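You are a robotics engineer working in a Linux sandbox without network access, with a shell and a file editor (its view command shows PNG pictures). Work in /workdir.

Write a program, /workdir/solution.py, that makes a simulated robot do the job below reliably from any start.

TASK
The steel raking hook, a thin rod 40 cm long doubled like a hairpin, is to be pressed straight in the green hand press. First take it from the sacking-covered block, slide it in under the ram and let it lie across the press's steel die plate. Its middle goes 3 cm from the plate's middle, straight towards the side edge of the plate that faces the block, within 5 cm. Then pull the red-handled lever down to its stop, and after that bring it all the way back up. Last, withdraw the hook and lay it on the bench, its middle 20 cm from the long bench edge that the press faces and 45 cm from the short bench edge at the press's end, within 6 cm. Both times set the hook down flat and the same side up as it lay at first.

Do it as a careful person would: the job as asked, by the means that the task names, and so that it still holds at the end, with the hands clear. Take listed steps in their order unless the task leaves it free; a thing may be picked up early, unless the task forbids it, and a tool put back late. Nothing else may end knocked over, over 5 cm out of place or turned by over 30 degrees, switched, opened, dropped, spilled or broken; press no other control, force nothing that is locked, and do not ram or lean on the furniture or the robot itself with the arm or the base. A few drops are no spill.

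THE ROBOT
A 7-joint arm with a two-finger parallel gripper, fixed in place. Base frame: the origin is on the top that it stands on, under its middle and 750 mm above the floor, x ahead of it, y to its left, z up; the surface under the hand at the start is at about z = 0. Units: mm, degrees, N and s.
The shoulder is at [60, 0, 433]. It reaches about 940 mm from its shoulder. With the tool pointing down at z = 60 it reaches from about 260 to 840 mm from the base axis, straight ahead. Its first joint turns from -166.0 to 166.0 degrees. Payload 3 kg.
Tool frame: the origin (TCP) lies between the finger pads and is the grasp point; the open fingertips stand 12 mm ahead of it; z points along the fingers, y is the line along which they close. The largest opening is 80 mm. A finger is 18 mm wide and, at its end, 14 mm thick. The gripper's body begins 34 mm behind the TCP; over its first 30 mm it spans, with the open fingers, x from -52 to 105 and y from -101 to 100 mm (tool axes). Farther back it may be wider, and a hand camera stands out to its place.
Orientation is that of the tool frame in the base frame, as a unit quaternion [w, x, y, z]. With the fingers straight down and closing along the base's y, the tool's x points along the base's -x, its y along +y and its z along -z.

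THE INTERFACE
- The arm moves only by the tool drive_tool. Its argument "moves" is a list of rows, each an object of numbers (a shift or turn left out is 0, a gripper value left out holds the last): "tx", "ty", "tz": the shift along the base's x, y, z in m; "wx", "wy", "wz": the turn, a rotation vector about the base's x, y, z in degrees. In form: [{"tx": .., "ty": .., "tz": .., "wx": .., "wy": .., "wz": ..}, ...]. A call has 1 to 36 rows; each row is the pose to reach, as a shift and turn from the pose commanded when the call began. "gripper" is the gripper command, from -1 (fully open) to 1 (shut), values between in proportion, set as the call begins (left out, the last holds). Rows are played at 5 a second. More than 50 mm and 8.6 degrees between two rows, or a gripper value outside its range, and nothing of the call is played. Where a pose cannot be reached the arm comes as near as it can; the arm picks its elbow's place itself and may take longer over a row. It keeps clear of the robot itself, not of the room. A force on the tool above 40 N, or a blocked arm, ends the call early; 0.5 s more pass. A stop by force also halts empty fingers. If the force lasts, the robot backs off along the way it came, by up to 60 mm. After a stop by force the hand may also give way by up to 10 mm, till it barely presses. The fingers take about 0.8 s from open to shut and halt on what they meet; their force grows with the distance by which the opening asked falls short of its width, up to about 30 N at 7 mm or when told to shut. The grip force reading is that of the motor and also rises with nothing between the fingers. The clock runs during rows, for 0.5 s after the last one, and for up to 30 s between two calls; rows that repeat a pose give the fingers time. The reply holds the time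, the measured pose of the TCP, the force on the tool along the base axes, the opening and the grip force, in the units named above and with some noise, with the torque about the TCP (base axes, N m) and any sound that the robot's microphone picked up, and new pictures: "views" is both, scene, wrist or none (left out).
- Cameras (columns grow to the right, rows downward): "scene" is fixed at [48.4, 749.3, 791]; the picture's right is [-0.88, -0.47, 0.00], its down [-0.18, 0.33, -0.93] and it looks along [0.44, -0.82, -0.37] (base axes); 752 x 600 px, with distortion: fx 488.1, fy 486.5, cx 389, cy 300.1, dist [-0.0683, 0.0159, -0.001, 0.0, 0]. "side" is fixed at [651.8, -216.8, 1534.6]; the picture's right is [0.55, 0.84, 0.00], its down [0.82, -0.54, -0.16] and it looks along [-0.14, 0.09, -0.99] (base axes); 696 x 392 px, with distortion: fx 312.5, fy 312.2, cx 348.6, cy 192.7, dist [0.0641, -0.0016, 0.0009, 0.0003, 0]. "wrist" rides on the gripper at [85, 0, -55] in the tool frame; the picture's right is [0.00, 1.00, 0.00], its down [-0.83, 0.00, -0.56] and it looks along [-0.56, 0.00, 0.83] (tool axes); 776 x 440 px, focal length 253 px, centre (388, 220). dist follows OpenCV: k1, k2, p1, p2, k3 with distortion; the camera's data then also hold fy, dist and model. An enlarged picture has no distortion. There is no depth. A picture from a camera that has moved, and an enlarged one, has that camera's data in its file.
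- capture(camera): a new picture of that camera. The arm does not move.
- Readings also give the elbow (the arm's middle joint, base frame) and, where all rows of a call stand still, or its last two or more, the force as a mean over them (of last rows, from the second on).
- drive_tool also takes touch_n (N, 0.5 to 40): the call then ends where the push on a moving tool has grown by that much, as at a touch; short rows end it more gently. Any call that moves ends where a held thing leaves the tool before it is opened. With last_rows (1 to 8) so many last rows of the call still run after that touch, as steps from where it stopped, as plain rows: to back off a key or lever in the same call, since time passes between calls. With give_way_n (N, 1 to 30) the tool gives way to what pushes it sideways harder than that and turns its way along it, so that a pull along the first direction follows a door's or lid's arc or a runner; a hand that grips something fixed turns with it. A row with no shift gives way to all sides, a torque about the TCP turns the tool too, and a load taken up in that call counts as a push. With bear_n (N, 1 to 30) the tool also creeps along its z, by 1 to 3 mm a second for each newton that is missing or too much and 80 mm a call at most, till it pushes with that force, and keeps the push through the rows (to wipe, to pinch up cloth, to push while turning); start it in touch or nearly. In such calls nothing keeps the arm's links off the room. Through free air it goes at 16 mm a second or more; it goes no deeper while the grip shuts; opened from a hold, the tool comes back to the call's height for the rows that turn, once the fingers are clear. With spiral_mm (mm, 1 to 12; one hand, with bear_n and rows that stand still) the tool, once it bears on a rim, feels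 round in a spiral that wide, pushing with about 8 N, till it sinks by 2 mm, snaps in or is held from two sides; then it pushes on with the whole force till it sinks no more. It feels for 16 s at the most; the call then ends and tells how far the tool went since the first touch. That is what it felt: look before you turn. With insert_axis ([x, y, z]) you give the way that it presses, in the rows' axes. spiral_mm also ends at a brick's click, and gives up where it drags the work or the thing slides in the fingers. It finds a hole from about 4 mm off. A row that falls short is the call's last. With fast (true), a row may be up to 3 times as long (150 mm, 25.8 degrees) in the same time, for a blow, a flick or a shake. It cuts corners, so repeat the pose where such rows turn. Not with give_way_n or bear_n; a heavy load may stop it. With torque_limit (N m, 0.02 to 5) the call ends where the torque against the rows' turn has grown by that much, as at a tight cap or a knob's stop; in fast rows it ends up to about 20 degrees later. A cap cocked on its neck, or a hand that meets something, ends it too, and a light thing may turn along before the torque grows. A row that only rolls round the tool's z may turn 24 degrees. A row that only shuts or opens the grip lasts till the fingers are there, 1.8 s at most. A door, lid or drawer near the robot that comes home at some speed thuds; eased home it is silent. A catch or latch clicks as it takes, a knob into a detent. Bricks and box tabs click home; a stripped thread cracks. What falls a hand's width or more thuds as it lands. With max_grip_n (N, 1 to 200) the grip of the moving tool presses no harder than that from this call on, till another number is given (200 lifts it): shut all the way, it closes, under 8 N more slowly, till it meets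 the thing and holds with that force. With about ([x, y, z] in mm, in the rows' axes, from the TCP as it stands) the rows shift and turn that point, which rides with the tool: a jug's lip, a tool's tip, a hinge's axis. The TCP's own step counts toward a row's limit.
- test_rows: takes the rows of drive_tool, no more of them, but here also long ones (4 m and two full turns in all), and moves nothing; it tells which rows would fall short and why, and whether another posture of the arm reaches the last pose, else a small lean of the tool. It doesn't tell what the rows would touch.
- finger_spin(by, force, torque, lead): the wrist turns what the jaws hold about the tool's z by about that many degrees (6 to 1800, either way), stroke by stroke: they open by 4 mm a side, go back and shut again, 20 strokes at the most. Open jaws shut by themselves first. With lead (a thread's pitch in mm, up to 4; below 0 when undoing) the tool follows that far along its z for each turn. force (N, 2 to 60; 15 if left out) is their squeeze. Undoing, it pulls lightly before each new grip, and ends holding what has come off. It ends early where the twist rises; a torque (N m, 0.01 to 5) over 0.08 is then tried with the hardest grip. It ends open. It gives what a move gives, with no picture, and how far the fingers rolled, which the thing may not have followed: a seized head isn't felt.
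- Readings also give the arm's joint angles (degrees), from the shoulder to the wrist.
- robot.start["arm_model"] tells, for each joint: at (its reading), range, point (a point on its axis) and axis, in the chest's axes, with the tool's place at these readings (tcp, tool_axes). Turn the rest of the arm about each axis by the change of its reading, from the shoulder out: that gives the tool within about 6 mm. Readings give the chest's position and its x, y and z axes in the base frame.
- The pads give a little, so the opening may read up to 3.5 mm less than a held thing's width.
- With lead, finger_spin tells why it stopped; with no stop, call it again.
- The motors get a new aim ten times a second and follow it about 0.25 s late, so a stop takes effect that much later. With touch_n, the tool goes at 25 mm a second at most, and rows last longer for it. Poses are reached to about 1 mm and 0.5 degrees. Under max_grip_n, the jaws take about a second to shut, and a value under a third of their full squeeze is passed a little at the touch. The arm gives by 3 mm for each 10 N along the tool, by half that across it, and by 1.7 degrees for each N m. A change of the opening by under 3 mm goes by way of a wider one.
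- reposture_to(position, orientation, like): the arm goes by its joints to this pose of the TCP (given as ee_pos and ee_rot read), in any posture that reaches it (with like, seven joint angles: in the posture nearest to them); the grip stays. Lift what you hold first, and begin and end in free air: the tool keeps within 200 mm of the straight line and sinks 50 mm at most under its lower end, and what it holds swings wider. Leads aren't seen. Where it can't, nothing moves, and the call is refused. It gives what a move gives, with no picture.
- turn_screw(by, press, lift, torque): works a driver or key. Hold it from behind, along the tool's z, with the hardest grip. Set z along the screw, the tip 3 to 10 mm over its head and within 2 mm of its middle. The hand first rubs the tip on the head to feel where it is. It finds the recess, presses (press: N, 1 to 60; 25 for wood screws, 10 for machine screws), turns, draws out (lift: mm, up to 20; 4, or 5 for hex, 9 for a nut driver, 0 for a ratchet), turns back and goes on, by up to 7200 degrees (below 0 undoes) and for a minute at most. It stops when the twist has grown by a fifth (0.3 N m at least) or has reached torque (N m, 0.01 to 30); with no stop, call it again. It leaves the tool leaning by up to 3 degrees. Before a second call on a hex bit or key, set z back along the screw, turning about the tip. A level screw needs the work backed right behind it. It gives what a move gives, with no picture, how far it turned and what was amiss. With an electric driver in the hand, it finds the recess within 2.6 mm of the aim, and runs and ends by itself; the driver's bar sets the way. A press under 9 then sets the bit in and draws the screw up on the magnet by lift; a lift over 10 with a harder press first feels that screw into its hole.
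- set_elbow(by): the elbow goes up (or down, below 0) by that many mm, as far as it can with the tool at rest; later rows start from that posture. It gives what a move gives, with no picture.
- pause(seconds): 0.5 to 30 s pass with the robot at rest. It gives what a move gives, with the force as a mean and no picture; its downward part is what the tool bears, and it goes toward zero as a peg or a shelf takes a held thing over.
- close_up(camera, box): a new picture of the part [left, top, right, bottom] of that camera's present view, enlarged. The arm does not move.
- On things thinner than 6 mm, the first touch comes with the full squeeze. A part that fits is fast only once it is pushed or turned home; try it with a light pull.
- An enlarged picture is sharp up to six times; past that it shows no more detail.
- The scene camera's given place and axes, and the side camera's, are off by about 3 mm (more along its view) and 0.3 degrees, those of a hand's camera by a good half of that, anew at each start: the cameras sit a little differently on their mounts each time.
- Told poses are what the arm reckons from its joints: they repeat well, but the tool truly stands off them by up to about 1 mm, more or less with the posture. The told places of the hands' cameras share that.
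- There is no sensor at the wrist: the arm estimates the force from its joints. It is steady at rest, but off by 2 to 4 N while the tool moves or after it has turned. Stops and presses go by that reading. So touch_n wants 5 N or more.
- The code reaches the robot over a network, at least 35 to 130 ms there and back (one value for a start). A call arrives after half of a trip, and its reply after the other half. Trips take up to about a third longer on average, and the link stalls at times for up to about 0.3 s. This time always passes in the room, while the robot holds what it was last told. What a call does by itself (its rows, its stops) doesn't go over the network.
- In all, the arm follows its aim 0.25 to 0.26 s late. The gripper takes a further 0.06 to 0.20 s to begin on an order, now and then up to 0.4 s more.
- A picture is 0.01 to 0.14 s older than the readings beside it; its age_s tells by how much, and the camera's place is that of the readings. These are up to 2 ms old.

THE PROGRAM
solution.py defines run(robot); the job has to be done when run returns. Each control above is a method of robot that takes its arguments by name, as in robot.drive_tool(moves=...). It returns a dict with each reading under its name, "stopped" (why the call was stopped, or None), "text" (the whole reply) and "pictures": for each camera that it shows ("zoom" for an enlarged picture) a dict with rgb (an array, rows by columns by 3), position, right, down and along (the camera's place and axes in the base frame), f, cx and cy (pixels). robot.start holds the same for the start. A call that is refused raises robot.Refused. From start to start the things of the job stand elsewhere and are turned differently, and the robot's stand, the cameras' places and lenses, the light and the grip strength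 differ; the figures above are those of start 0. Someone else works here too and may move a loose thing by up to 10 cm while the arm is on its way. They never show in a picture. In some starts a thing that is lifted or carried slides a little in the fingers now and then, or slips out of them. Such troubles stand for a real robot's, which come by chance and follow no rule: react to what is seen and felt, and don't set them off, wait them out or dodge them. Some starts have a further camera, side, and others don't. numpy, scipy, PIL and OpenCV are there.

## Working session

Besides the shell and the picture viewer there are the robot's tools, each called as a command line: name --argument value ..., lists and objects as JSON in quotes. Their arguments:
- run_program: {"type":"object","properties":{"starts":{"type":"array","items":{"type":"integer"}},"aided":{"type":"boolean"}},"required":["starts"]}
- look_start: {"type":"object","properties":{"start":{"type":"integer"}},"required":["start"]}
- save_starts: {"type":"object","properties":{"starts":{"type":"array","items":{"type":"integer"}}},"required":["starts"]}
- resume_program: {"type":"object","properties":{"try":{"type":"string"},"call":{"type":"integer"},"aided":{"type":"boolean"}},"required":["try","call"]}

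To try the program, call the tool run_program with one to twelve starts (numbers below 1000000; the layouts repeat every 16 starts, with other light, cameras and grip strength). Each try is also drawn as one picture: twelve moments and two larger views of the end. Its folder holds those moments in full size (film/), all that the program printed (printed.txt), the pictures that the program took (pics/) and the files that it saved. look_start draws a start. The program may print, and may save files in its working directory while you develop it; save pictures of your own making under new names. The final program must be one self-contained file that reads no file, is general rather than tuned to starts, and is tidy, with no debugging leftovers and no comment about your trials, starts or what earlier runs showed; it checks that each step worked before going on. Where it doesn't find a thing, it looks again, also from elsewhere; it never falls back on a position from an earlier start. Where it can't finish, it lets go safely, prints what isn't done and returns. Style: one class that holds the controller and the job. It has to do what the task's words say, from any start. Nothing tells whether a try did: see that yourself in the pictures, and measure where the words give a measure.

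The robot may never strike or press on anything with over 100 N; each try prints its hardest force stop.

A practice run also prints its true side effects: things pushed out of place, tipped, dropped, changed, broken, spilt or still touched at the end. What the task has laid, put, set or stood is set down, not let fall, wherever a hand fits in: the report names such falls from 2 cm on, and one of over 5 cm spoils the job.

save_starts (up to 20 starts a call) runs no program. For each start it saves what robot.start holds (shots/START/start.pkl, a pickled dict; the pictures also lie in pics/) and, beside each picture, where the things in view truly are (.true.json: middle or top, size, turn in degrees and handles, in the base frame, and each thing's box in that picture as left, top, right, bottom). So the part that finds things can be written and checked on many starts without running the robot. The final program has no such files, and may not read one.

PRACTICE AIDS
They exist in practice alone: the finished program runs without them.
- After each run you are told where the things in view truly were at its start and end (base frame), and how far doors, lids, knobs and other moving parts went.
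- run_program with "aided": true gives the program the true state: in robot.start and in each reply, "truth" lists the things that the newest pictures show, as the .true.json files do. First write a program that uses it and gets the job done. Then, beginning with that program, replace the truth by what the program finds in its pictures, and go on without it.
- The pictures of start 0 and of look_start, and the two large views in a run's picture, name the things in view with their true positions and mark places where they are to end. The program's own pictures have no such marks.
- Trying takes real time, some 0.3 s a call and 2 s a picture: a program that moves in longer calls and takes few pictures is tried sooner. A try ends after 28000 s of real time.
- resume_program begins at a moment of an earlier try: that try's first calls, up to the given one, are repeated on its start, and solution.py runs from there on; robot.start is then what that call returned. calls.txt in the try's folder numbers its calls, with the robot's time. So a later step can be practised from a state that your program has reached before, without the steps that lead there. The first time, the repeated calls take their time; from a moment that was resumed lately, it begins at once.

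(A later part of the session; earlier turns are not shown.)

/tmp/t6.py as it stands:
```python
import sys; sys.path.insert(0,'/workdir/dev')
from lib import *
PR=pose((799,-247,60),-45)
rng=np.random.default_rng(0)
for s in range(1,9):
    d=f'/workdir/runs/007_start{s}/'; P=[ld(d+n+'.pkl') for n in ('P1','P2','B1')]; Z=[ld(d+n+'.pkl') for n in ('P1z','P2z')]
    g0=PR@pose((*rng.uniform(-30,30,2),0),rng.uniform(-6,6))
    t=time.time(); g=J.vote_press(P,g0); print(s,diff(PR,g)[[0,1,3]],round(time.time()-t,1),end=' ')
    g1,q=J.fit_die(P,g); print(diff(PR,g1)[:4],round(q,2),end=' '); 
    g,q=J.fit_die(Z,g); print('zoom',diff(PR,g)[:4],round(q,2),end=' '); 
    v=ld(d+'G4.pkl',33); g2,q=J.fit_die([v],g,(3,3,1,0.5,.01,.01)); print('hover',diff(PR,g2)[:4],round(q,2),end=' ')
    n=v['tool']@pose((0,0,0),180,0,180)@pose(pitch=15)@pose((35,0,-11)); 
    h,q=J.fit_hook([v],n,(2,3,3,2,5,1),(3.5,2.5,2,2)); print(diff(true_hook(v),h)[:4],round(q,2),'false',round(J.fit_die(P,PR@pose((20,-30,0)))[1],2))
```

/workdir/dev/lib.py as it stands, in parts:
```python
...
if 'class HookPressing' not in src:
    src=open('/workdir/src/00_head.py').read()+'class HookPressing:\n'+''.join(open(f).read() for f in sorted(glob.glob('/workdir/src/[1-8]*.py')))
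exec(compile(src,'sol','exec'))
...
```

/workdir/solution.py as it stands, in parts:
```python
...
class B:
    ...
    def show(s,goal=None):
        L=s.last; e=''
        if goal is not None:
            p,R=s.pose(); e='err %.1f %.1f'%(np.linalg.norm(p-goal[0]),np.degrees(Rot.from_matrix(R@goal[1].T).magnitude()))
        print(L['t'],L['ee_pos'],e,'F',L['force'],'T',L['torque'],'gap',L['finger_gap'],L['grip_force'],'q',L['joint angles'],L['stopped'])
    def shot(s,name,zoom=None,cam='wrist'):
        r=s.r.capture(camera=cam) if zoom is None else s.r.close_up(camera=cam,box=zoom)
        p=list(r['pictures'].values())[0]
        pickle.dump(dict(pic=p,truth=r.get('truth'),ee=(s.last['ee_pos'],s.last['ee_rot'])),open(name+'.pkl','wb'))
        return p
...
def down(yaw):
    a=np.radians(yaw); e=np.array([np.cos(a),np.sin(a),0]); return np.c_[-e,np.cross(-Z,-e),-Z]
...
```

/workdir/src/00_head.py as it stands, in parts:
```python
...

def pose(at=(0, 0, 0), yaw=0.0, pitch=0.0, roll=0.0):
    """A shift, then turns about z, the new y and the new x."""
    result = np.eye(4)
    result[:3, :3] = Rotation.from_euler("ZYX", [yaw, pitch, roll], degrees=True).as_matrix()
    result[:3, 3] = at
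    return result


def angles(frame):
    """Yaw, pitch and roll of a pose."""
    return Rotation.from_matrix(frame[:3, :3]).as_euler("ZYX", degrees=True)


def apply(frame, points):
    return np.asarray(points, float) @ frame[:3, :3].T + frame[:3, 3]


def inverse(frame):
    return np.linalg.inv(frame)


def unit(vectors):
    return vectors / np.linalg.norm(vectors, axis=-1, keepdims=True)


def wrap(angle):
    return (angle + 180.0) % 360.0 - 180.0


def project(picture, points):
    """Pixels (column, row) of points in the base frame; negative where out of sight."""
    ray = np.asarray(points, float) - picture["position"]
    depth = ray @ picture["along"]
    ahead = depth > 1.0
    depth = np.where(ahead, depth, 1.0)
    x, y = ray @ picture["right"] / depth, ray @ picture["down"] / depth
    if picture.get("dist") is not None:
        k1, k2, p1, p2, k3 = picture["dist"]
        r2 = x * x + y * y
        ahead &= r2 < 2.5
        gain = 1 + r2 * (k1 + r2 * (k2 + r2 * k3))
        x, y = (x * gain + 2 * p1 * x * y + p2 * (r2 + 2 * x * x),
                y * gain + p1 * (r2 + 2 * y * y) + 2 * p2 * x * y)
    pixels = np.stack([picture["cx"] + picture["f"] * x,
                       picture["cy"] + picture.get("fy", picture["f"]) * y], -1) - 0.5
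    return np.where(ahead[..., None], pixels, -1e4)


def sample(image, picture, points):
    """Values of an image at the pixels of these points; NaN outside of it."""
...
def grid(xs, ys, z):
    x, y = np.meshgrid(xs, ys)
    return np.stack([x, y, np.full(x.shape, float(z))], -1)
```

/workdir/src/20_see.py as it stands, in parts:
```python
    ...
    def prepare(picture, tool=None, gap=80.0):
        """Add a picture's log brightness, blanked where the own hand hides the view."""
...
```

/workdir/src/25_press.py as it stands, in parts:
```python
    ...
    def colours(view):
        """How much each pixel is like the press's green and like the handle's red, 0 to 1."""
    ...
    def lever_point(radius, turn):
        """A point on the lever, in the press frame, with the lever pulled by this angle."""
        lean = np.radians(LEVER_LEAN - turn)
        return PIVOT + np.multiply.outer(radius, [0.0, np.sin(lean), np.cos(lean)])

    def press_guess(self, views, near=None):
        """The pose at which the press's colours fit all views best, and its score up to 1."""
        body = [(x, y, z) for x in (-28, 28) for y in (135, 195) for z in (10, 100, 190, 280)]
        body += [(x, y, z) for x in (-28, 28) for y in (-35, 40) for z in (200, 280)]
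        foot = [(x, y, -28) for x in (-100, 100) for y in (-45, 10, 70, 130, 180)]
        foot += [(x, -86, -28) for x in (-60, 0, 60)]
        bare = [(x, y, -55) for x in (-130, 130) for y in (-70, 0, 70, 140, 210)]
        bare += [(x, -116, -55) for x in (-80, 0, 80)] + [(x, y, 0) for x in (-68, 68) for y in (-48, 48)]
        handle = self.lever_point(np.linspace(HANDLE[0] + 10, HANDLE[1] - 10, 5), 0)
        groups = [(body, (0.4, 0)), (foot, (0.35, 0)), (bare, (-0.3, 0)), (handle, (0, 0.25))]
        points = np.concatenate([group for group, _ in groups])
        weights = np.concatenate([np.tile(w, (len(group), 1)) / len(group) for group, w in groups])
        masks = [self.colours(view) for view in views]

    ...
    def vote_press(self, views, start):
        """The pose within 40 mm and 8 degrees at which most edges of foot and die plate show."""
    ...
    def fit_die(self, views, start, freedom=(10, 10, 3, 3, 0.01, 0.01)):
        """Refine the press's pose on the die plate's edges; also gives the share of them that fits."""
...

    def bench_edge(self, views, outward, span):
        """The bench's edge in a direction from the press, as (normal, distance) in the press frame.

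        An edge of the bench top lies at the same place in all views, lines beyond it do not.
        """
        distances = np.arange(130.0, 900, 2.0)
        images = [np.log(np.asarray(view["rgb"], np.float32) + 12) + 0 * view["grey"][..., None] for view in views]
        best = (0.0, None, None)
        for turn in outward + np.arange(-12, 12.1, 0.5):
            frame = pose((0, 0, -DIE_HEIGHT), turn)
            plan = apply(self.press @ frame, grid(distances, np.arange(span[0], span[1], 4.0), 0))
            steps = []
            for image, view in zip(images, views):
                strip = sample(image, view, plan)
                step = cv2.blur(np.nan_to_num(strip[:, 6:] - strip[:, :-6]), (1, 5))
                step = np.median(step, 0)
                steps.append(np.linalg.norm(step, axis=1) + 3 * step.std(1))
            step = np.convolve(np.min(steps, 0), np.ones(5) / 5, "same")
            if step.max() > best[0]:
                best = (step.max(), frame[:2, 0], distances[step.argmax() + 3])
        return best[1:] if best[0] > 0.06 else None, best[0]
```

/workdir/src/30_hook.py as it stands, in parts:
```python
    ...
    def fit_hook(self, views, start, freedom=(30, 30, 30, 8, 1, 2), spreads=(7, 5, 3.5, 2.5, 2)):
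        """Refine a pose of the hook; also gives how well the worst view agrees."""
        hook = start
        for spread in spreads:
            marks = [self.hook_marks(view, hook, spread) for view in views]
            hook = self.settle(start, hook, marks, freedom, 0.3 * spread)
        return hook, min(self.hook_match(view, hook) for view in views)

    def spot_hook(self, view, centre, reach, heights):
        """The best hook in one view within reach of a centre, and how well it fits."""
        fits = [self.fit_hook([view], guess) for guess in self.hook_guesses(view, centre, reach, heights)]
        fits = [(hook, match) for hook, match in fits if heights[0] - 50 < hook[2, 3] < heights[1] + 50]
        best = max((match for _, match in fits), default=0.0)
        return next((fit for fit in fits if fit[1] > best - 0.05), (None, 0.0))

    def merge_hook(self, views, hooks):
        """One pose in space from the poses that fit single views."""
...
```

View /workdir/start0/pics/000_side.png

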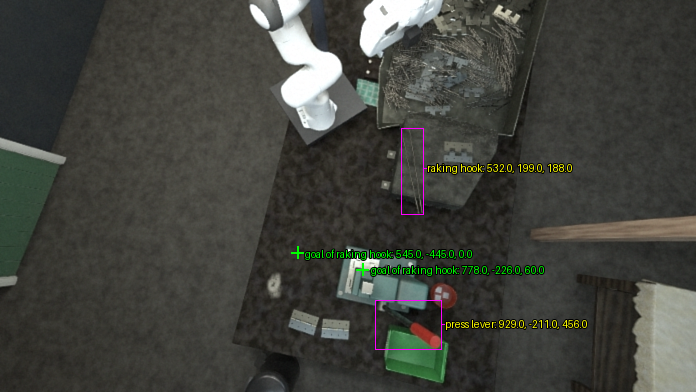

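```bash
cd /workdir; python - <<'E'
h=open('src/00_head.py').read()
a=h.index('UP = '); b=h.index('def pose(')
h=h[:a]+'''# The job.
DIE_OFFSET = 30.0
FROM_LONG_EDGE = 200.0
FROM_SHORT_EDGE = 450.0

# The hook: one half of the rod's centre line, from the loop's end to a tip.
ROD_RADIUS = 3.0
LOOP = [(-191.8, 4.5), (-186.0, 11.8), (-174.0, 16.0)]
LEG = [(-174.0, 16.4), (-148.0, 17.1), (-40.0, 14.5), (60.0, 11.7), (195.0, 7.3)]

# The press, in its own frame; boxes are (low corner, high corner).
DIE_HEIGHT = 62.0
FOOT = ((-115, -98, -62), (115, 237, -30))
DIE = ((-85, -65, -30), (85, 65, 0))
STOPS = [(np.minimum(a * side, b * side), np.maximum(a * side, b * side))
         for a, b in (((64, 22, 0), (74, 44, 8)), ((24, 46, 0), (58, 58, 8)))
         for side in np.array([(1, 1, 1), (1, -1, 1), (-1, 1, 1), (-1, -1, 1)])]
FRAME = [((-70, -24, 85), (70, 24, 115)), ((-24, -24, 110), (24, 24, 410)),
         ((-48, -60, 170), (48, 225, 305)), ((-48, 110, -30), (48, 225, 305))]
PIVOT = np.array([68.0, 78.0, 248.0])
LEVER_LEAN = 15.0
HANDLE = (270.0, 380.0)

# The hand on the hook. It takes both legs, leaning towards the loop to clear the punch.
GRIP_LEAN = 18.0
GRIP_HEIGHT = 11.3
CARRY_GRIP = -35.0
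OPENING = 54.0
INNERMOST = -100.0
BESIDE_PUNCH = -113.0
FORECOURT = -170.0


'''+h[b:]
h=h.replace('''def project(''','''def bearing(vector):
    return np.degrees(np.arctan2(vector[1], vector[0]))


def level(frame):
    """The same place and heading, without any tilt."""
    return pose(frame[:3, 3], angles(frame)[0])


def raised(frame, height):
    return pose((0, 0, height)) @ frame


def hand(at, yaw=0.0, lean=0.0):
    """A tool pose with the fingers down and the camera looking along the yaw."""
    return pose(at, yaw) @ pose(pitch=180.0 - lean)


def grip(along):
    """The tool's pose in the hook frame when it holds the legs at this place."""
    return hand((along, 0, GRIP_HEIGHT), lean=GRIP_LEAN)


def change(start, goal):
    """Shift and rotation vector, in the base axes, that lead from one pose to another."""
    return goal[:3, 3] - start[:3, 3], Rotation.from_matrix(goal[:3, :3] @ start[:3, :3].T).as_rotvec(degrees=True)


def between(start, goal, share):
    shift, spin = change(start, goal)
    result = pose(start[:3, 3] + share * shift)
    result[:3, :3] = Rotation.from_rotvec(share * spin, degrees=True).as_matrix() @ start[:3, :3]
    return result


def project(''')
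open('src/00_head.py','w').write(h)
s=open('src/25_press.py').read()
a=s.index('    def bench_edge')
s=s[:a]+'''    def bench_edge(self, views, outward, span):
        """The bench's edge in a direction from the press, as (normal, distance) in the press frame.

        An edge of the bench top lies at the same place in all views, lines beyond it do not.
        """
        distances = np.arange(260.0, 900, 2.0)
        best, edge = 0.06, None
        for turn in outward + np.arange(-12, 12.1, 0.5):
            frame = pose((0, 0, -DIE_HEIGHT), turn)
            plan = apply(self.press @ frame, grid(distances, np.arange(*span, 4.0), 0))
            steps = []
            for view in views:
                strip = sample(view["colour"], view, plan)
                step = np.median(cv2.blur(np.nan_to_num(strip[:, 6:] - strip[:, :-6]), (1, 5)), 0)
                steps.append(np.linalg.norm(step, axis=1) + 3 * step.std(1))
            step = np.convolve(np.min(steps, 0), np.ones(5) / 5, "same")
            if step.max() > best:
                best, edge = step.max(), (frame[:2, 0], distances[step.argmax() + 3])
        return edge

'''
s=s.replace("(x, y, -28) for","(x, y, -30) for").replace("(x, -86, -28)","(x, -86, -30)")
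open('src/25_press.py','w').write(s)
E
grep -n "bench_edge" -r /tmp/*.py | head -3
cat > src/10_move.py <<'E'
class HookPressing:
    """The controller and the job. A step that goes wrong raises RuntimeError and is tried anew."""

    def __init__(self, robot):
        self.robot = robot
        self.state = robot.start
        self.press = None
        self.bench_goal = None
        self.hook = None
        self.block_height = DIE_HEIGHT
        self.holding = False
        self.way_back = None

    # ------------------------------------------------------------ moving and looking

    @property
    def tool(self):
        result = pose(self.state["ee_pos"])
        result[:3, :3] = Rotation.from_quat(np.roll(self.state["ee_rot"], -1)).as_matrix()
        return result

    @property
    def gap(self):
        return self.state["finger_gap"]

    def in_press(self, frame):
        return inverse(self.press) @ frame

    def drive(self, *goals, step=40.0, turn=7.0, **options):
        """Move through these poses in straight lines; gives the reason of an early stop, if any."""
        path = []
        for start, goal in zip((self.tool,) + goals, goals):
            shift, spin = np.linalg.norm(change(start, goal), axis=1)
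            count = int(max(shift / step, spin / turn)) + 1
            path += [between(start, goal, (i + 1) / count) for i in range(count)]
        for first in range(0, len(path), 36):
            changes = [change(self.tool, goal) for goal in path[first:first + 36]]
            rows = [dict(zip(("tx", "ty", "tz", "wx", "wy", "wz"), np.r_[shift / 1000, spin].tolist()))
                    for shift, spin in changes]
            self.state = self.robot.drive_tool(moves=rows, **options)
            if self.state["stopped"]:
                break
        return self.state["stopped"]

    def move(self, *goals, **options):
        """Like drive, but the last pose has to be reached."""
        stopped = self.drive(*goals, **options)
        shift, spin = np.linalg.norm(change(self.tool, goals[-1]), axis=1)
        if stopped or shift > 8 or spin > 4:
            raise RuntimeError(stopped or "the arm does not reach its goal")

    def travel(self, goal, **options):
        """Move through free air, turning the hand the way round that the wrist allows."""
        ends = (self.tool, goal)
        twists = [wrap(bearing(end[:, 1]) - 90 - bearing(end[:, 3]) - 45) + 45 for end in ends]
        middle = (ends[0][:3, 3] + ends[1][:3, 3]) / 2
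        halfway = between(*ends, 0.5)
        if abs(twists[0] - twists[1]) > 120:
            halfway = hand(middle, bearing(middle) + np.mean(twists), GRIP_LEAN * self.holding)
        halfway[:2, 3] *= max(1.0, 330 / np.linalg.norm(middle[:2]))
        self.move(halfway, goal, **options)

    def set_fingers(self, opening, force=200):
        """Open or shut the fingers to this width, and wait till they are there."""
        self.drive(*[self.tool] * (5 if opening else 8), gripper=1 - opening / 40, max_grip_n=force)

    def reposture(self, goal, like):
        orientation = np.roll(Rotation.from_matrix(goal[:3, :3]).as_quat(), 1)
        self.state = self.robot.reposture_to(position=goal[:3, 3].tolist(), orientation=orientation.tolist(), like=like)
        if self.state["stopped"]:
            raise RuntimeError(self.state["stopped"])

    def look(self):
        return self.prepare(self.robot.capture(camera="wrist")["pictures"]["wrist"], self.tool, self.gap)

    def zoom(self, view, point, factor):
        """An enlarged picture of the present view around a point."""
        size = np.array(view["grey"].shape[::-1], float)
        corner = np.clip(project(view, point) - size / factor / 2, 0, size - size / factor)
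        box = np.r_[corner, corner + size / factor].astype(int).tolist()
        return self.prepare(self.robot.close_up(camera="wrist", box=box)["pictures"]["zoom"], self.tool, self.gap)

    def look_from(self, goal):
        self.travel(goal)
        return self.look()

E
cat > src/50_find.py <<'E'

    # ------------------------------------------------------------ finding things

    @staticmethod
    def overhead(spot, height):
        """A tool pose within easy reach from which the hand camera looks down on a spot."""
        reach = np.clip(np.linalg.norm(spot[:2]) - 130, 330, 620)
        return hand((*(unit(spot[:2]) * reach), height), bearing(spot))

    def find_press(self):
        """Find the press by its colours, then measure its die plate from close by."""
        views = [self.prepare(picture) for picture in self.robot.start["pictures"].values()]
        guess, _ = self.press_guess(views)
        for swing in (0, 40, -40, 80, -80):
            views.append(self.look_from(self.overhead(apply(pose(yaw=swing), guess[:3, 3]), 740)))
            guess, score = self.press_guess(views)
            if score < 0.4:
                continue
            near = [self.look_from(guess @ hand((-270, -190, 390), 25))]
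            press = self.vote_press(near, guess)
            near.append(self.look_from(press @ hand((-200, -160, 230), 35)))
            press = self.vote_press(near, press)
            close = [self.zoom(near[-1], press[:3, 3], 2.2)]
            near.append(self.look_from(press @ hand((-240, 0, 230))))
            close.append(self.zoom(near[-1], press[:3, 3], 2.2))
            press, _ = self.fit_die(near, self.vote_press(near, press))
            press, match = self.fit_die(close, press)
            if match > 0.42:
                self.press = pose((*press[:2, 3], DIE_HEIGHT), angles(press)[0])
                return
            self.move(raised(self.tool, 300))
        raise RuntimeError("the press is nowhere to be seen")

    def find_bench_goal(self):
        """Measure the two bench edges at the press's end, and from them where the hook is to lie."""
        views = []
        for place, yaw in (((-220, -230, 400), -20), ((-40, -360, 330), -15),
                           ((-150, -400, 260), 0), ((-80, -220, 470), -30)):
            views.append(self.look_from(self.press @ hand(place, yaw)))
            if len(views) < 2:
                continue
            long_edge = self.bench_edge(views[-2:], -90, (-100, 300))
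            short_edge = self.bench_edge(views[-2:], 0, (-440, -140))
            if long_edge and short_edge and abs(long_edge[0] @ short_edge[0]) < 0.05:
                spot = np.linalg.solve([long_edge[0], short_edge[0]],
                                       [long_edge[1] - FROM_LONG_EDGE, short_edge[1] - FROM_SHORT_EDGE])
                self.bench_goal = self.press @ pose((*spot, ROD_RADIUS - DIE_HEIGHT))
                return
        raise RuntimeError("the bench's edges are not to be seen")

    def clears_press(self, tool, margin):
        """Whether the hand at this pose keeps a margin from the press."""
        body = [(x, y, z) for x in (-52, 0, 52, 105) for y in range(-100, 101, 25) for z in range(-34, -250, -30)]
        fingers = [(0, y, z) for y in (-45, 0, 45) for z in (-15, 12)]
        points = apply(self.in_press(tool), body + fingers)[:, None]
        boxes = np.array([FOOT, DIE] + FRAME)
        return not ((points > boxes[:, 0] - margin) & (points < boxes[:, 1] + margin)).all(2).any()

    def measure_hook(self, guess):
        """The pose of a hook near this one, from a look on either side of it; None if it is not there."""
        for _ in range(3):
            views, hooks = [], []
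            for side in (1, -1):
                stand = level(guess) @ hand((-115, 75 * side, 200), -14 * side)
                stand[2, 3] = max(stand[2, 3], self.block_height + 60)
                while not self.clears_press(stand, 45):
                    stand = raised(stand, 20)
                views.append(self.look_from(stand))
                hook, match = self.spot_hook(views[-1], guess[:3, 3], 140, guess[2, 3] + np.array([-30, 30]))
                if match < 0.45:
                    return None
                hooks.append(hook)
                guess = hook
            hook, match = self.merge_hook(views, hooks)
            if match > 0.5:
                return hook
        return None

    def find_hook(self):
        """Look for the hook where it was last seen, then beside the press and all round."""
        if self.hook is not None:
            hook = self.measure_hook(self.hook)
            if hook is not None:
                self.hook = hook
                return
        first = apply(self.press, (-500, 100, 0)) if self.hook is None else self.hook[:3, 3]
        spots = [apply(pose(yaw=yaw), (reach, 0, 0)) for reach in (460, 740) for yaw in range(-75, 76, 30)]
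        self.move(raised(self.tool, max(0, 540 - self.tool[2, 3])))
        for spot in [first] + sorted(spots, key=lambda other: np.linalg.norm(other - first)):
            wide = self.look_from(self.overhead(spot, 560))
            for factor in (1, 1.6):
                view = wide if factor == 1 else self.zoom(wide, (*spot[:2], 100), factor)
                guess, match = self.spot_hook(view, spot, 250, (ROD_RADIUS, 250))
                if match > 0.55:
                    hook = self.measure_hook(guess)
                    if hook is not None:
                        self.hook = hook
                        return
                    self.move(raised(self.tool, max(0, 540 - self.tool[2, 3])))
                    break
        raise RuntimeError("the hook is nowhere to be seen")
E
cat > src/60_hook.py <<'E'

    # ------------------------------------------------------------ handling the hook

    def grip_place(self):
        """Where along the hook the fingers hold it: its legs taper, so the gap tells."""
        along = (31.15 - self.gap) / 0.056
        if not -120 < along < 60:
            raise RuntimeError("the fingers do not hold both legs of the hook")
        return along

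    def held_hook(self):
        """The hook's pose in the tool frame, from the finger gap and a picture."""
        along = self.grip_place()
        view = self.look()
        pinch = self.tool @ inverse(grip(0))
        for droop in (0, 4, -4, 8, -8, 12, 16, 20):
            start = pinch @ pose(pitch=droop) @ pose((-along, 0, 0))
            hook, match = self.fit_hook([view], start, (0.5, 3, 3, 2, 5, 2), (3.5, 2.5, 2, 2))
            if match > 0.75:
                height = apply(inverse(pinch) @ hook, (along, 0, 0))[2]
                self.hook = hook @ pose((0, 0, -height))
                return inverse(self.tool) @ self.hook
        raise RuntimeError("the hook hangs askew in the fingers")

    def on_die(self):
        """Whether the hook lies flat across the die plate, between its stops."""
        hook = self.in_press(self.hook)
        (x, y, z), (yaw, pitch, roll) = hook[:3, 3], angles(hook)
        return -85 < x < 30 and abs(y) < 10 and abs(z) < 14 and abs(yaw) < 6 and abs(pitch) < 4 and abs(roll) < 9

    def pick_up(self):
        """Take the hook from an open surface and lift it a little."""
        goal = self.hook @ grip(CARRY_GRIP)
        self.travel(raised(goal, max(75, self.tool[2, 3] - goal[2, 3] - 100)), gripper=1 - OPENING / 40)
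        self.move(raised(goal, 75))
        hook, match = self.fit_hook([self.look()], self.hook, (1, 5, 3, 2, 0.5, 1))
        if match < 0.6 or np.linalg.norm(hook[:3, 3] - self.hook[:3, 3]) > 12:
            raise RuntimeError("the hook has moved")
        goal = hook @ grip(CARRY_GRIP)
        self.move(goal @ pose((0, 0, 0)) if False else raised(goal, 20))
        self.drive(raised(goal, -7), step=3, touch_n=6)
        slant = (OPENING - 33) / 2 * abs(goal[2, 1])
        if slant > 1:
            self.move(raised(self.tool, slant))
        self.pinch(CARRY_GRIP, hook)
        self.move(raised(self.tool, 35), step=12)

    def pinch(self, along, hook):
        """Shut the fingers on the legs, and once more if the gap shows that it is not at this place."""
        for _ in range(3):
            self.set_fingers(0)
            miss = along - self.grip_place()
            if abs(miss) < 5:
                self.holding = True
                return
            self.set_fingers(OPENING)
            self.move(pose(hook[:3, 0] * miss) @ self.tool, step=10)
        raise RuntimeError("the hook does not sit right in the fingers")

    def release(self):
        self.set_fingers(OPENING)
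        self.holding = False

    def carry(self, held, *goals, **options):
        """Move the held hook through these poses of its own."""
        try:
            self.move(*[goal @ inverse(held) for goal in goals], **{"step": 20, "turn": 4, **options})
        finally:
            self.hook = self.tool @ held
        self.grip_place()

    def lay_on_die(self):
        """Bring the held hook round to the front of the press, in under the ram and down."""
        held = self.held_hook()
        hook = self.in_press(self.hook)
        height = max(hook[2, 3], self.block_height + 30 - DIE_HEIGHT)
        self.carry(held, raised(level(self.hook), height - hook[2, 3]))
        self.travel(self.press @ pose((min(hook[0, 3], -330), FORECOURT, height)) @ inverse(held), step=20, turn=4)
        self.carry(held, self.press @ pose((BESIDE_PUNCH - self.grip_place(), FORECOURT, 30)))
        held = self.held_hook()
        along = self.grip_place()
        if along > CARRY_GRIP + 8:
            raise RuntimeError("the hook has slid too far out of the fingers to rest on the die plate")
        self.carry(held, self.press @ pose((BESIDE_PUNCH - along, 0, 30)), step=15)
        held = self.held_hook()
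        along = self.grip_place()
        self.carry(held, self.press @ pose((BESIDE_PUNCH - along, 0, 28)),
                   self.press @ pose((INNERMOST - along, 0, ROD_RADIUS)), step=4, touch_n=12)
        self.release()

    def reach_in(self, along):
        """Take hold of the hook that lies on the die plate."""
        hook = self.in_press(self.hook)
        lying = self.press @ pose((*hook[:2, 3], ROD_RADIUS), angles(hook)[0])
        if np.linalg.norm(self.tool[:3, 3] - lying[:3, 3]) > 150:
            outside = lying @ grip(min(along, BESIDE_PUNCH - 10 - hook[0, 3]))
            self.move(raised(outside, 110), raised(outside, 25), gripper=1 - OPENING / 40)
        self.move(lying @ grip(along), step=5, touch_n=10)
        self.pinch(along, lying)

    def slide_to(self, place):
        """Slide the hook along itself on the die plate, till its middle is at this place."""
        along = INNERMOST - 4 - max(place, self.in_press(self.hook)[0, 3])
        self.reach_in(along)
        held = inverse(grip(self.grip_place()))
        self.carry(held, self.press @ pose((place, 0, ROD_RADIUS)), step=5, touch_n=15)
        self.release()

    def withdraw(self):
        """Pull the hook out till it can be held near its middle, lift it and leave by the front."""
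        self.slide_to(INNERMOST - CARRY_GRIP)
        self.reach_in(CARRY_GRIP)
        self.move(pose(apply(level(self.press), (BESIDE_PUNCH - INNERMOST, 0, 27)) - self.press[:3, 3]) @ self.tool, step=5)
        self.leave_press(self.held_hook())

    def leave_press(self, held):
        outside = BESIDE_PUNCH - self.grip_place()
        self.carry(held, self.press @ pose((outside, 0, 30)), self.press @ pose((outside, FORECOURT, 30)), step=15)

    def lay_on_bench(self, goal):
        """Carry the held hook to a place on the bench and set it down there."""
        held = self.held_hook()
        self.carry(held, raised(goal, self.hook[2, 3] - goal[2, 3]), raised(goal, 35))
        held = self.held_hook()
        self.carry(held, raised(goal, 14), step=10)
        self.drive(raised(goal, -3) @ inverse(held), step=3, touch_n=6)
        self.hook = self.tool @ held
        if self.hook[2, 3] > ROD_RADIUS + 6:
            raise RuntimeError("something is in the way on the bench")
        self.release()

    def back_off(self):
        """Take the empty hand up and away from the hook and the press."""
        x, y, z = self.in_press(self.tool)[:3, 3]
        if x > BESIDE_PUNCH - 10 and abs(y) < 130 and z < 100:
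            self.move(self.press @ pose((BESIDE_PUNCH - 10 - x, 0, 5)) @ self.in_press(self.tool), step=10)
        rise = max(DIE_HEIGHT + 130, self.block_height + 80) - self.tool[2, 3]
        if rise > 0:
            self.move(raised(self.tool, min(rise, 30)), raised(self.tool, rise))
E
cat > src/70_lever.py <<'E'

    # ------------------------------------------------------------ working the lever

    def lever_grip(self, turn):
        """The tool's pose on the red handle, from the side, with the lever pulled by this angle."""
        lever = self.press @ pose(PIVOT, roll=turn - LEVER_LEAN)
        return lever @ pose((0, 0, HANDLE[0] + 22), 180, -90) @ pose(pitch=8)

    def lever_turn(self):
        _, y, z = self.in_press(self.tool)[:3, 3] - PIVOT
        return LEVER_LEAN - np.degrees(np.arctan2(y, z))

    def handle_is_up(self):
        """Whether the hand camera shows the red handle where it stands at rest."""
        view = self.look()
        points = apply(self.press, self.lever_point(np.linspace(HANDLE[0] + 15, HANDLE[1] - 15, 9), 0))
        return np.nan_to_num(sample(self.colours(view), view, points[None]))[..., 1].mean() > 0.4

    def swing_lever(self, end):
        """Turn the held lever towards an angle beyond its stop, till it goes no further."""
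        for _ in range(4):
            start = self.lever_turn()
            turns = np.linspace(start, end, int(abs(end - start) / 2.5) + 2)[1:]
            self.drive(*[self.lever_grip(turn) for turn in turns], step=20, touch_n=20)
            if self.gap < 20:
                raise RuntimeError("the handle has slipped from the fingers")
            if abs(self.lever_turn() - start) < 1.5:
                break
        return self.lever_turn()

    def work_lever(self):
        """Pull the lever down to its stop and bring it back up."""
        self.travel(self.press @ hand((-340, 0, 260)), gripper=-1)
        self.move(raised(self.tool, 300))
        self.way_back = (self.tool, self.state["joint angles"])
        rest = self.lever_grip(0)
        wrist_on_its_side = [bearing(rest[:, 3]) + 35, 0, -10, 100, -110, 50, -70]
        self.reposture(raised(rest @ pose((0, 0, -330)), 80), wrist_on_its_side)
        self.move(rest @ pose((0, 0, -90)))
        if not self.handle_is_up():
            raise RuntimeError("the lever's handle is not where it should stand")
        self.move(rest, step=15)
        self.set_fingers(0, force=15)
        if not 24 < self.gap < 36:
            raise RuntimeError("the fingers do not hold the handle")
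        lowest = self.swing_lever(92)
        print(f"lever pulled to {lowest:.0f} degrees")
        if lowest < 75:
            raise RuntimeError("the lever does not go down to its stop")
        self.leave_lever()

    def leave_lever(self):
        """Bring the lever up if it is held, let go of it and turn the hand down again."""
        if 20 < self.gap < 40 and self.swing_lever(-6) > 3:
            raise RuntimeError("the lever does not go back up")
        self.set_fingers(80)
        rest = self.lever_grip(0)
        if np.linalg.norm(self.tool[:3, 3] - apply(self.press, PIVOT)) < 330:
            self.move(self.tool @ pose((0, 0, -90)), step=20)
        self.move(rest @ pose((0, 0, -90)))
        is_up = self.handle_is_up()
        self.move(raised(rest @ pose((0, 0, -330)), 80))
        self.reposture(*self.way_back)
        self.way_back = None
        if not is_up:
            raise RuntimeError("the lever does not stay up")
E
cat > src/80_job.py <<'E'

    # ------------------------------------------------------------ the job

    def load_press(self):
        """Get the hook to its place on the die plate."""
        for _ in range(5):
            self.back_off()
            self.find_hook()
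            self.block_height = max(self.block_height, self.hook[2, 3])
            miss = self.in_press(self.hook)[0, 3] + DIE_OFFSET
            if not self.on_die():
                self.pick_up()
                self.lay_on_die()
                self.slide_to(-DIE_OFFSET)
            elif abs(miss) > 12:
                self.slide_to(-DIE_OFFSET)
            else:
                print(f"hook lies across the die plate, {abs(miss):.0f} mm from its place")
                return
        raise RuntimeError("the hook does not stay on the die plate")

    def unload_press(self):
        """Get the hook to its place on the bench."""
        for _ in range(5):
            self.back_off()
            self.find_hook()
            miss = np.linalg.norm(self.hook[:3, 3] - self.bench_goal[:3, 3])
            if miss < 20 and self.hook[2, 2] > 0.99:
                print(f"hook lies on the bench, {miss:.0f} mm from its place")
                return
            if self.on_die():
                self.withdraw()
            else:
                self.pick_up()
            self.lay_on_bench(self.bench_goal)
        raise RuntimeError("the hook does not stay at its place on the bench")

    def let_go(self):
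        """After a mishap: bring up the lever, set down the hook, and end with an open hand."""
        if self.way_back is not None:
            self.leave_lever()
        elif self.holding and self.gap > 2:
            self.drive(raised(self.tool, 10 - self.tool[2, 3]), step=4, touch_n=6)
        self.release()

    def attempt(self, step, tries):
        """Run a step till it works; tells whether it did."""
        for _ in range(tries):
            try:
                step()
                return True
            except (RuntimeError, self.robot.Refused) as trouble:
                print(f"{step.__name__}: {trouble}")
            try:
                self.let_go()
            except (RuntimeError, self.robot.Refused) as trouble:
                print(f"let_go: {trouble}")
        return False

    def run(self):
        steps = [(self.find_press, 1, "find the press"),
                 (self.find_bench_goal, 1, "find the bench's edges"),
                 (self.load_press, 6, "lay the hook across the die plate"),
                 (self.work_lever, 3, "pull the lever down and bring it back up"),
                 (self.unload_press, 6, "lay the hook on the bench")]
        while steps and self.attempt(*steps[0][:2]):
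            steps.pop(0)
        print("not done: " + "; ".join(name for _, _, name in steps) if steps else "done")


def run(robot):
    HookPressing(robot).run()
E
sed -i 's/self.move(goal @ pose((0, 0, 0)) if False else raised(goal, 20))/self.move(raised(goal, 20))/' src/60_hook.py
cat > dev/trace.py <<'E'


# ---- dev trace
import pickle as _pk, functools as _ft
np.set_printoptions(suppress=True, precision=1, linewidth=200)
_T = {"n": 0, "truth": None, "log": None, "calls": 0}
def _six(f): return np.r_[f[:3, 3], angles(f)]
def _log(*a):
    if _T["log"] is None: _T["log"] = open("trace.txt", "w")
    print(*a, file=_T["log"], flush=True)
class _Spy:
    def __init__(s, r): s._r = r
    def __getattr__(s, n):
        f = getattr(s._r, n)
        if n in ("start", "Refused"): return f
        def g(**k):
            r = f(**k); _T["calls"] += 1
            if r.get("truth") is not None and r.get("pictures"):
                _T["truth"] = next((t for t in r["truth"] if t["name"] == "raking hook"), None)
            if n in ("drive_tool", "reposture_to"):
                _log("   #%d" % _T["calls"], n[:5], r["t"], r["ee_pos"], "gap", r["finger_gap"], r["grip_force"], "F", r["force"], (r["stopped"] or "")[:150], [l for l in r["text"].split("\n") if "sound" in l.lower() or "heard" in l.lower()] or "")
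            return r
        return g
def _wrap(name):
    f = getattr(HookPressing, name)
    @_ft.wraps(f)
    def g(self, *a, **k):
        if name not in ("look", "zoom", "fit_die", "spot_hook", "merge_hook", "press_guess", "bench_edge", "handle_is_up"): _log(name)
        r = f(self, *a, **k)
        t = _T["truth"]; tt = None if t is None else (t["centre"], t["yaw"], t.get("tilt"))
        if name in ("look", "zoom"):
            _T["n"] += 1
            _pk.dump(dict(pic={k: v for k, v in r.items() if k not in ("grey", "colour")}, truth=[t] if t else None, ee=(self.state["ee_pos"], self.state["ee_rot"]), gap=self.gap), open("v%02d.pkl" % _T["n"], "wb"))
            _log("   v%02d" % _T["n"], name)
        elif name in ("fit_die", "spot_hook", "merge_hook", "press_guess"):
            _log("  ", name, None if r[0] is None else _six(r[0]), round(r[1], 2), tt if "hook" in name else "")
        elif name == "held_hook":
            _log("   held", _six(grip(0) @ r), "at", _six(self.hook), tt)
        elif name in ("bench_edge", "handle_is_up", "swing_lever"): _log("  ", name, r)
        elif name == "find_bench_goal": _log("   goal", _six(self.bench_goal))
        return r
    setattr(HookPressing, name, g)
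for _n in "look zoom fit_die spot_hook merge_hook press_guess held_hook bench_edge handle_is_up swing_lever find_bench_goal find_hook pick_up lay_on_die slide_to withdraw lay_on_bench let_go work_lever".split():
    if hasattr(HookPressing, _n): _wrap(_n)
def run(robot):
    HookPressing(_Spy(robot)).run()
E
cat > dev/mk.sh <<'E'
cd /workdir; cat src/*.py > solution.py; [ "$1" = final ] || cat dev/trace.py >> solution.py; python -c "import solution" && rm -rf __pycache__
E
sh dev/mk.sh; python /tmp/t6.py 2>&1 | head -3; wc -l solution.py
```

```text
1 [3.6 0.7 0.5] 0.2 [ 0.5 -1.8  3.7  0.2] 0.44 zoom [ 1.9 -0.3  2.7  0.2] 0.64 hover [ 3.1 -0.4  1.8  0.8] 0.65 [ 0.9 -1.7  1.  -0. ] 1.0 false 0.14
2 [ 0.6  1.3 -0. ] 0.1 [-0.5 -0.8  1.8  0. ] 0.74 zoom [ 0.7 -0.8  0.6 -0.1] 0.74 hover [ 0.3 -0.6  1.6  0.2] 0.72 [-0.5 -1.6  0.4 -0.6] 1.0 false 0.18
3 [0.5 1.7 0.5] 0.2 [ 2.3  1.9 -0.5 -0. ] 0.68 zoom [ 1.2  1.6 -0.1 -0. ] 0.71 hover [ 2.3  0.7 -0.4 -0.6] 0.78 [ 0.7  1.  -0.5 -0.7] 1.0 false 0.2
958 solution.py
```

run_program --starts '[0]' --aided true

```text
start 0: the program ran to its end; ended at 60 s after 48 calls; force stops 0; side effects: rake is still touched; picture: runs/009_start0/film.png
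truly, at the start (base frame, mm): raking hook middle [532.0, 199.0, 188.0], turned -24.0 degrees; press die top [799.0, -247.0, 62.0], turned -45.0 degrees; press lever middle [929.0, -211.0, 456.0], turned to -0.0 degrees (shut 0.0, open 85.0); bench's press end top [516.0, -474.0, 0.0], turned -45.0 degrees
truly, at the end (base frame, mm): raking hook middle [383.0, 48.0, 185.0], turned -37.0 degrees; press die top [799.0, -247.0, 62.0], turned -45.0 degrees; press lever middle [929.0, -211.0, 456.0], turned to -0.0 degrees (shut 0.0, open 85.0); bench's press end top [516.0, -474.0, 0.0], turned -45.0 degrees; hinge pin middle [175.0, 366.0, 48.0], turned -23.0 degrees; hinge pin middle [140.0, 343.0, 42.0], turned -16.0 degrees; hinge pin middle [149.0, 370.0, 52.0], turned -13.0 degrees; hinge pin middle [163.0, 383.0, 53.0], turned -20.0 degrees; hinge pin middle [188.0, 403.0, 42.0], turned 7.0 degrees; laid set's two-tab leaf middle [591.0, 396.0, 188.0], turned 53.0 degrees; laid set's pin middle [575.0, 408.0, 189.0], turned 53.0 degrees; laid set's three-tab leaf middle [560.0, 420.0, 188.0], turned -127.0 degrees; hinge pin middle [156.0, 422.0, 46.0], turned 129.0 degrees; hinge pin middle [145.0, 416.0, 47.0], turned 132.0 degrees; checked woven sack middle [151.0, 395.0, 3.0], its own corners [[-47.0, 291.0, 2.0], [-40.0, 294.0, 4.0], [261.0, 577.0, 5.0], [261.0, 578.0, 1.0]], 54% lying open
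truly, parts that move: press lever turns from 0 (shut) to 85 (open) degrees: -0 at the start, -0 to -0 on the way, -0 at the end; press ram slides from 0 (shut) to 86 (open) mm: -0 at the start, -0 to -0 on the way, -0 at the end
load_press: the arm does not reach its goal
let_go: row 1 steps farther than a row can; nothing moved
load_press: the arm does not reach its goal
let_go: row 1 steps farther than a row can; nothing moved
load_press: the arm does not reach its goal
let_go: row 1 steps farther than a row can; nothing moved
load_press: the arm does not reach its goal
let_go: row 1 steps farther than a row can; nothing moved
load_press: the arm does not reach its goal
let_go: row 1 steps farther than a row can; nothing moved
load_press: the arm does not reach its goal
let_go: row 1 steps farther than a row can; nothing moved
not done: lay the hook across the die plate; pull the lever down and bring it back up; lay the hook on the bench
```

```bash
cd /workdir; cut -c1-220 runs/009_start0/trace.txt | head -120
```

```text
   press_guess [ 800. -233.   62.  -44.    0.    0.] 0.74 
   #1 drive 5.1 [595.7, -172.8, 740.4] gap 80.0 0.1 F [0.0, 0.4, 0.9]  
   v01 look
   press_guess [ 801. -234.   62.  -45.    0.    0.] 0.74 
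   #3 drive 10.0 [475.4, -178.0, 451.0] gap 80.0 0.1 F [0.4, -0.8, 1.8]  
   v02 look
   #5 drive 12.1 [541.8, -220.5, 292.0] gap 80.0 0.1 F [-1.5, -0.3, 0.6]  
   v03 look
   v04 zoom
   #8 drive 14.2 [624.1, -76.4, 292.4] gap 80.0 0.2 F [1.6, -1.1, 0.9]  
   v05 look
   v06 zoom
   fit_die [ 798.8 -245.2   59.2  -44.7   -0.     0. ] 0.62 
   fit_die [ 799.1 -245.8   58.3  -44.8   -0.     0. ] 0.79 
find_bench_goal
   #11 drive 16.8 [481.0, -254.6, 461.5] gap 80.0 0.1 F [1.3, 0.1, 1.4]  
   v07 look
   #13 drive 18.8 [516.6, -472.9, 392.2] gap 80.0 0.0 F [1.6, -0.6, 1.9]  
   v08 look
   bench_edge (array([ 0., -1.]), np.float64(516.0))
   bench_edge (array([ 1., -0.]), np.float64(408.0))
   goal [ 542.7 -436.5    3.   -44.8    0.     0. ]
find_hook
   #15 drive 20.8 [516.3, -472.5, 540.6] gap 80.0 0.0 F [0.7, 0.2, 0.7]  
   #16 drive 24.6 [392.3, 135.3, 559.6] gap 80.0 0.1 F [-0.3, -2.1, -0.9]  
   v09 look
   spot_hook [527.3 195.8 186.3 -25.3   0.1   0.2] 1.0 ([532.0, 199.0, 188.0], -24.0, 0)
   #18 drive 29.0 [455.3, 312.6, 385.8] gap 80.0 0.1 F [0.7, 0.4, 0.8]  
   v10 look
   spot_hook [529.2 194.9 183.3 -25.6   0.1   0. ] 0.97 ([532.0, 199.0, 188.0], -24.0, 0)
   #20 drive 32.3 [392.5, 176.6, 384.2] gap 80.0 0.1 F [-0.7, 0.0, 0.6]  
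   v11 look
   spot_hook [528.4 195.4 185.2 -25.3   0.2   0.4] 1.0 ([532.0, 199.0, 188.0], -24.0, 0)
   merge_hook [528.9 195.5 184.5 -25.4  -0.2   1.1] 0.97 ([532.0, 199.0, 188.0], -24.0, 0)
pick_up
   #22 drive 34.6 [497.6, 210.4, 283.7] gap 54.0 0.0 F [-0.4, 0.0, 0.8]  
   #23 drive 35.4 [497.1, 210.0, 271.0] gap 54.0 0.0 F [1.7, 0.2, -0.7]  
   v12 look
   #25 drive 36.6 [497.4, 210.1, 215.4] gap 54.0 0.1 F [0.9, -1.1, 0.4]  
   #26 drive 38.6 [496.6, 210.4, 199.9] gap 54.0 0.1 F [-1.6, 0.0, 1.2] stopped in row 7: the force on the tool changed by as much as was asked; the commanded pose now lies on the row's line, as far along as the tool got
   #27 drive 41.1 [496.6, 210.4, 200.0] gap 33.2 30.2 F [-0.7, 0.1, 0.0]  
   #28 drive 42.3 [496.7, 209.9, 234.2] gap 33.2 30.6 F [0.4, 0.2, -1.7]  
lay_on_die
held_hook
   v13 look
   held [36.6  0.1 -0.1 -0.1  0.2  0. ] at [529.9 194.3 223.  -25.7  -0.1   0.7] ([532.0, 199.0, 222.0], -24.0, 0)
   #30 drive 43.2 [497.6, 210.7, 234.8] gap 33.2 30.0 F [-0.2, 0.4, -1.8]  
   #31 drive 46.6 [353.0, 67.3, 234.5] gap 33.2 29.9 F [0.4, 1.2, -0.8]  
let_go
   #32 drive 49.2 [352.3, 67.9, 199.3] gap 33.2 29.9 F [-0.5, -0.3, -0.5]  
   #33 drive 50.9 [352.6, 66.9, 235.4] gap 33.2 30.0 F [1.3, -0.3, -3.1]  
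let_go
   #34 drive 53.7 [351.9, 67.7, 197.8] gap 33.2 30.1 F [0.1, -0.2, -0.7]  
   #35 drive 54.6 [352.0, 67.4, 199.1] gap 33.2 29.8 F [-0.4, 0.1, -1.1]  
let_go
   #36 drive 55.5 [352.0, 67.4, 197.7] gap 33.2 29.8 F [-0.2, -0.1, -1.7]  
   #37 drive 56.3 [352.0, 67.4, 197.8] gap 33.2 30.1 F [0.0, 0.2, -1.1]  
let_go
   #38 drive 57.1 [352.0, 67.4, 197.7] gap 33.2 29.7 F [0.0, 0.0, -1.3]  
   #39 drive 57.9 [352.0, 67.4, 197.7] gap 33.2 29.5 F [0.0, 0.1, -1.3]  
let_go
   #40 drive 58.7 [352.0, 67.4, 197.7] gap 33.2 29.7 F [-0.1, 0.0, -1.2]  
   #41 drive 59.5 [352.0, 67.4, 197.7] gap 33.2 30.0 F [0.0, -0.1, -1.3]  
let_go
   #42 drive 60.2 [352.0, 67.4, 197.7] gap 33.2 30.0 F [0.1, 0.0, -1.2]  
```

```bash
cd /workdir; python - <<'E'
s=open('src/10_move.py').read()
a=s.index('    def drive('); b=s.index('    def travel(')
s=s[:a]+'''    def is_at(self, goal):
        shift, spin = np.linalg.norm(change(self.tool, goal), axis=1)
        return shift < 6 and spin < 3

    def drive(self, *goals, step=40.0, turn=7.0, **options):
        """Move through these poses in straight lines; gives the reason of an early stop, if any."""
        path = []
        for start, goal in zip((self.aim,) + goals, goals):
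            shift, spin = np.linalg.norm(change(start, goal), axis=1)
            count = int(max(shift / step, spin / turn)) + 1
            path += [between(start, goal, (i + 1) / count) for i in range(count)]
        while path:
            part, path = path[:36], path[36:]
            rows = [dict(zip(("tx", "ty", "tz", "wx", "wy", "wz"), np.r_[shift / 1000, spin].tolist()))
                    for shift, spin in (change(self.aim, goal) for goal in part)]
            self.state = self.robot.drive_tool(moves=rows, **options)
            if not self.state["stopped"] and not self.is_at(part[-1]):
                self.aim = part[-1]
                return "the arm does not reach its goal"
            self.aim = self.tool
            if self.state["stopped"]:
                return self.state["stopped"]
        return None

    def move(self, *goals, **options):
        """Like drive, but the last pose has to be reached."""
        stopped = self.drive(*goals, **options)
        if stopped:
            raise RuntimeError(stopped)

'''+s[b:]
s=s.replace('''        self.state = robot.start
''','''        self.state = robot.start
        self.aim = self.tool
''').replace('''like=like)
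''','''like=like)
        self.aim = self.tool
''')
open('src/10_move.py','w').write(s)
s=open('src/60_hook.py').read()
s=s.replace("pose((min(hook[0, 3], -330), FORECOURT, height))","pose((-310, FORECOURT, height))")
open('src/60_hook.py','w').write(s)
E
sh dev/mk.sh
```

```text
(no output)
```

run_program --starts '[0]' --aided true

```text
start 0: the program ran to its end; ended at 190 s after 92 calls; force stops 0; side effects: none; picture: runs/010_start0/film.png
truly, at the start (base frame, mm): raking hook middle [532.0, 199.0, 188.0], turned -24.0 degrees; press die top [799.0, -247.0, 62.0], turned -45.0 degrees; press lever middle [929.0, -211.0, 456.0], turned to -0.0 degrees (shut 0.0, open 85.0); bench's press end top [516.0, -474.0, 0.0], turned -45.0 degrees
truly, at the end (base frame, mm): raking hook middle [544.0, -431.0, 3.0], turned -43.0 degrees; press die top [799.0, -247.0, 62.0], turned -45.0 degrees; press lever middle [929.0, -211.0, 456.0], turned to -0.0 degrees (shut 0.0, open 85.0); bench's press end top [516.0, -474.0, 0.0], turned -45.0 degrees; press ram middle [799.0, -247.0, 281.0], slid to -0.0 (shut 0.0, open 86.0)
truly, parts that move: press lever turns from 0 (shut) to 85 (open) degrees: -0 at the start, -0 to 81.6 on the way, -0 at the end; press ram slides from 0 (shut) to 86 (open) mm: -0 at the start, -0 to 82.6 on the way, -0 at the end; hinge's free leaf turns from 178 (shut) to 0 (open) degrees: -0 at the start, -0 to -0 on the way, -0 at the end; hinge's free leaf turns from 178 (shut) to 0 (open) degrees: -0 at the start, -0 to -0 on the way, -0 at the end; hinge's free leaf turns from 178 (shut) to 0 (open) degrees: -0 at the start, -0 to -0 on the way, -0 at the end
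hook lies across the die plate, 1 mm from its place
lever pulled to 82 degrees
hook lies on the bench, 6 mm from its place
done
```

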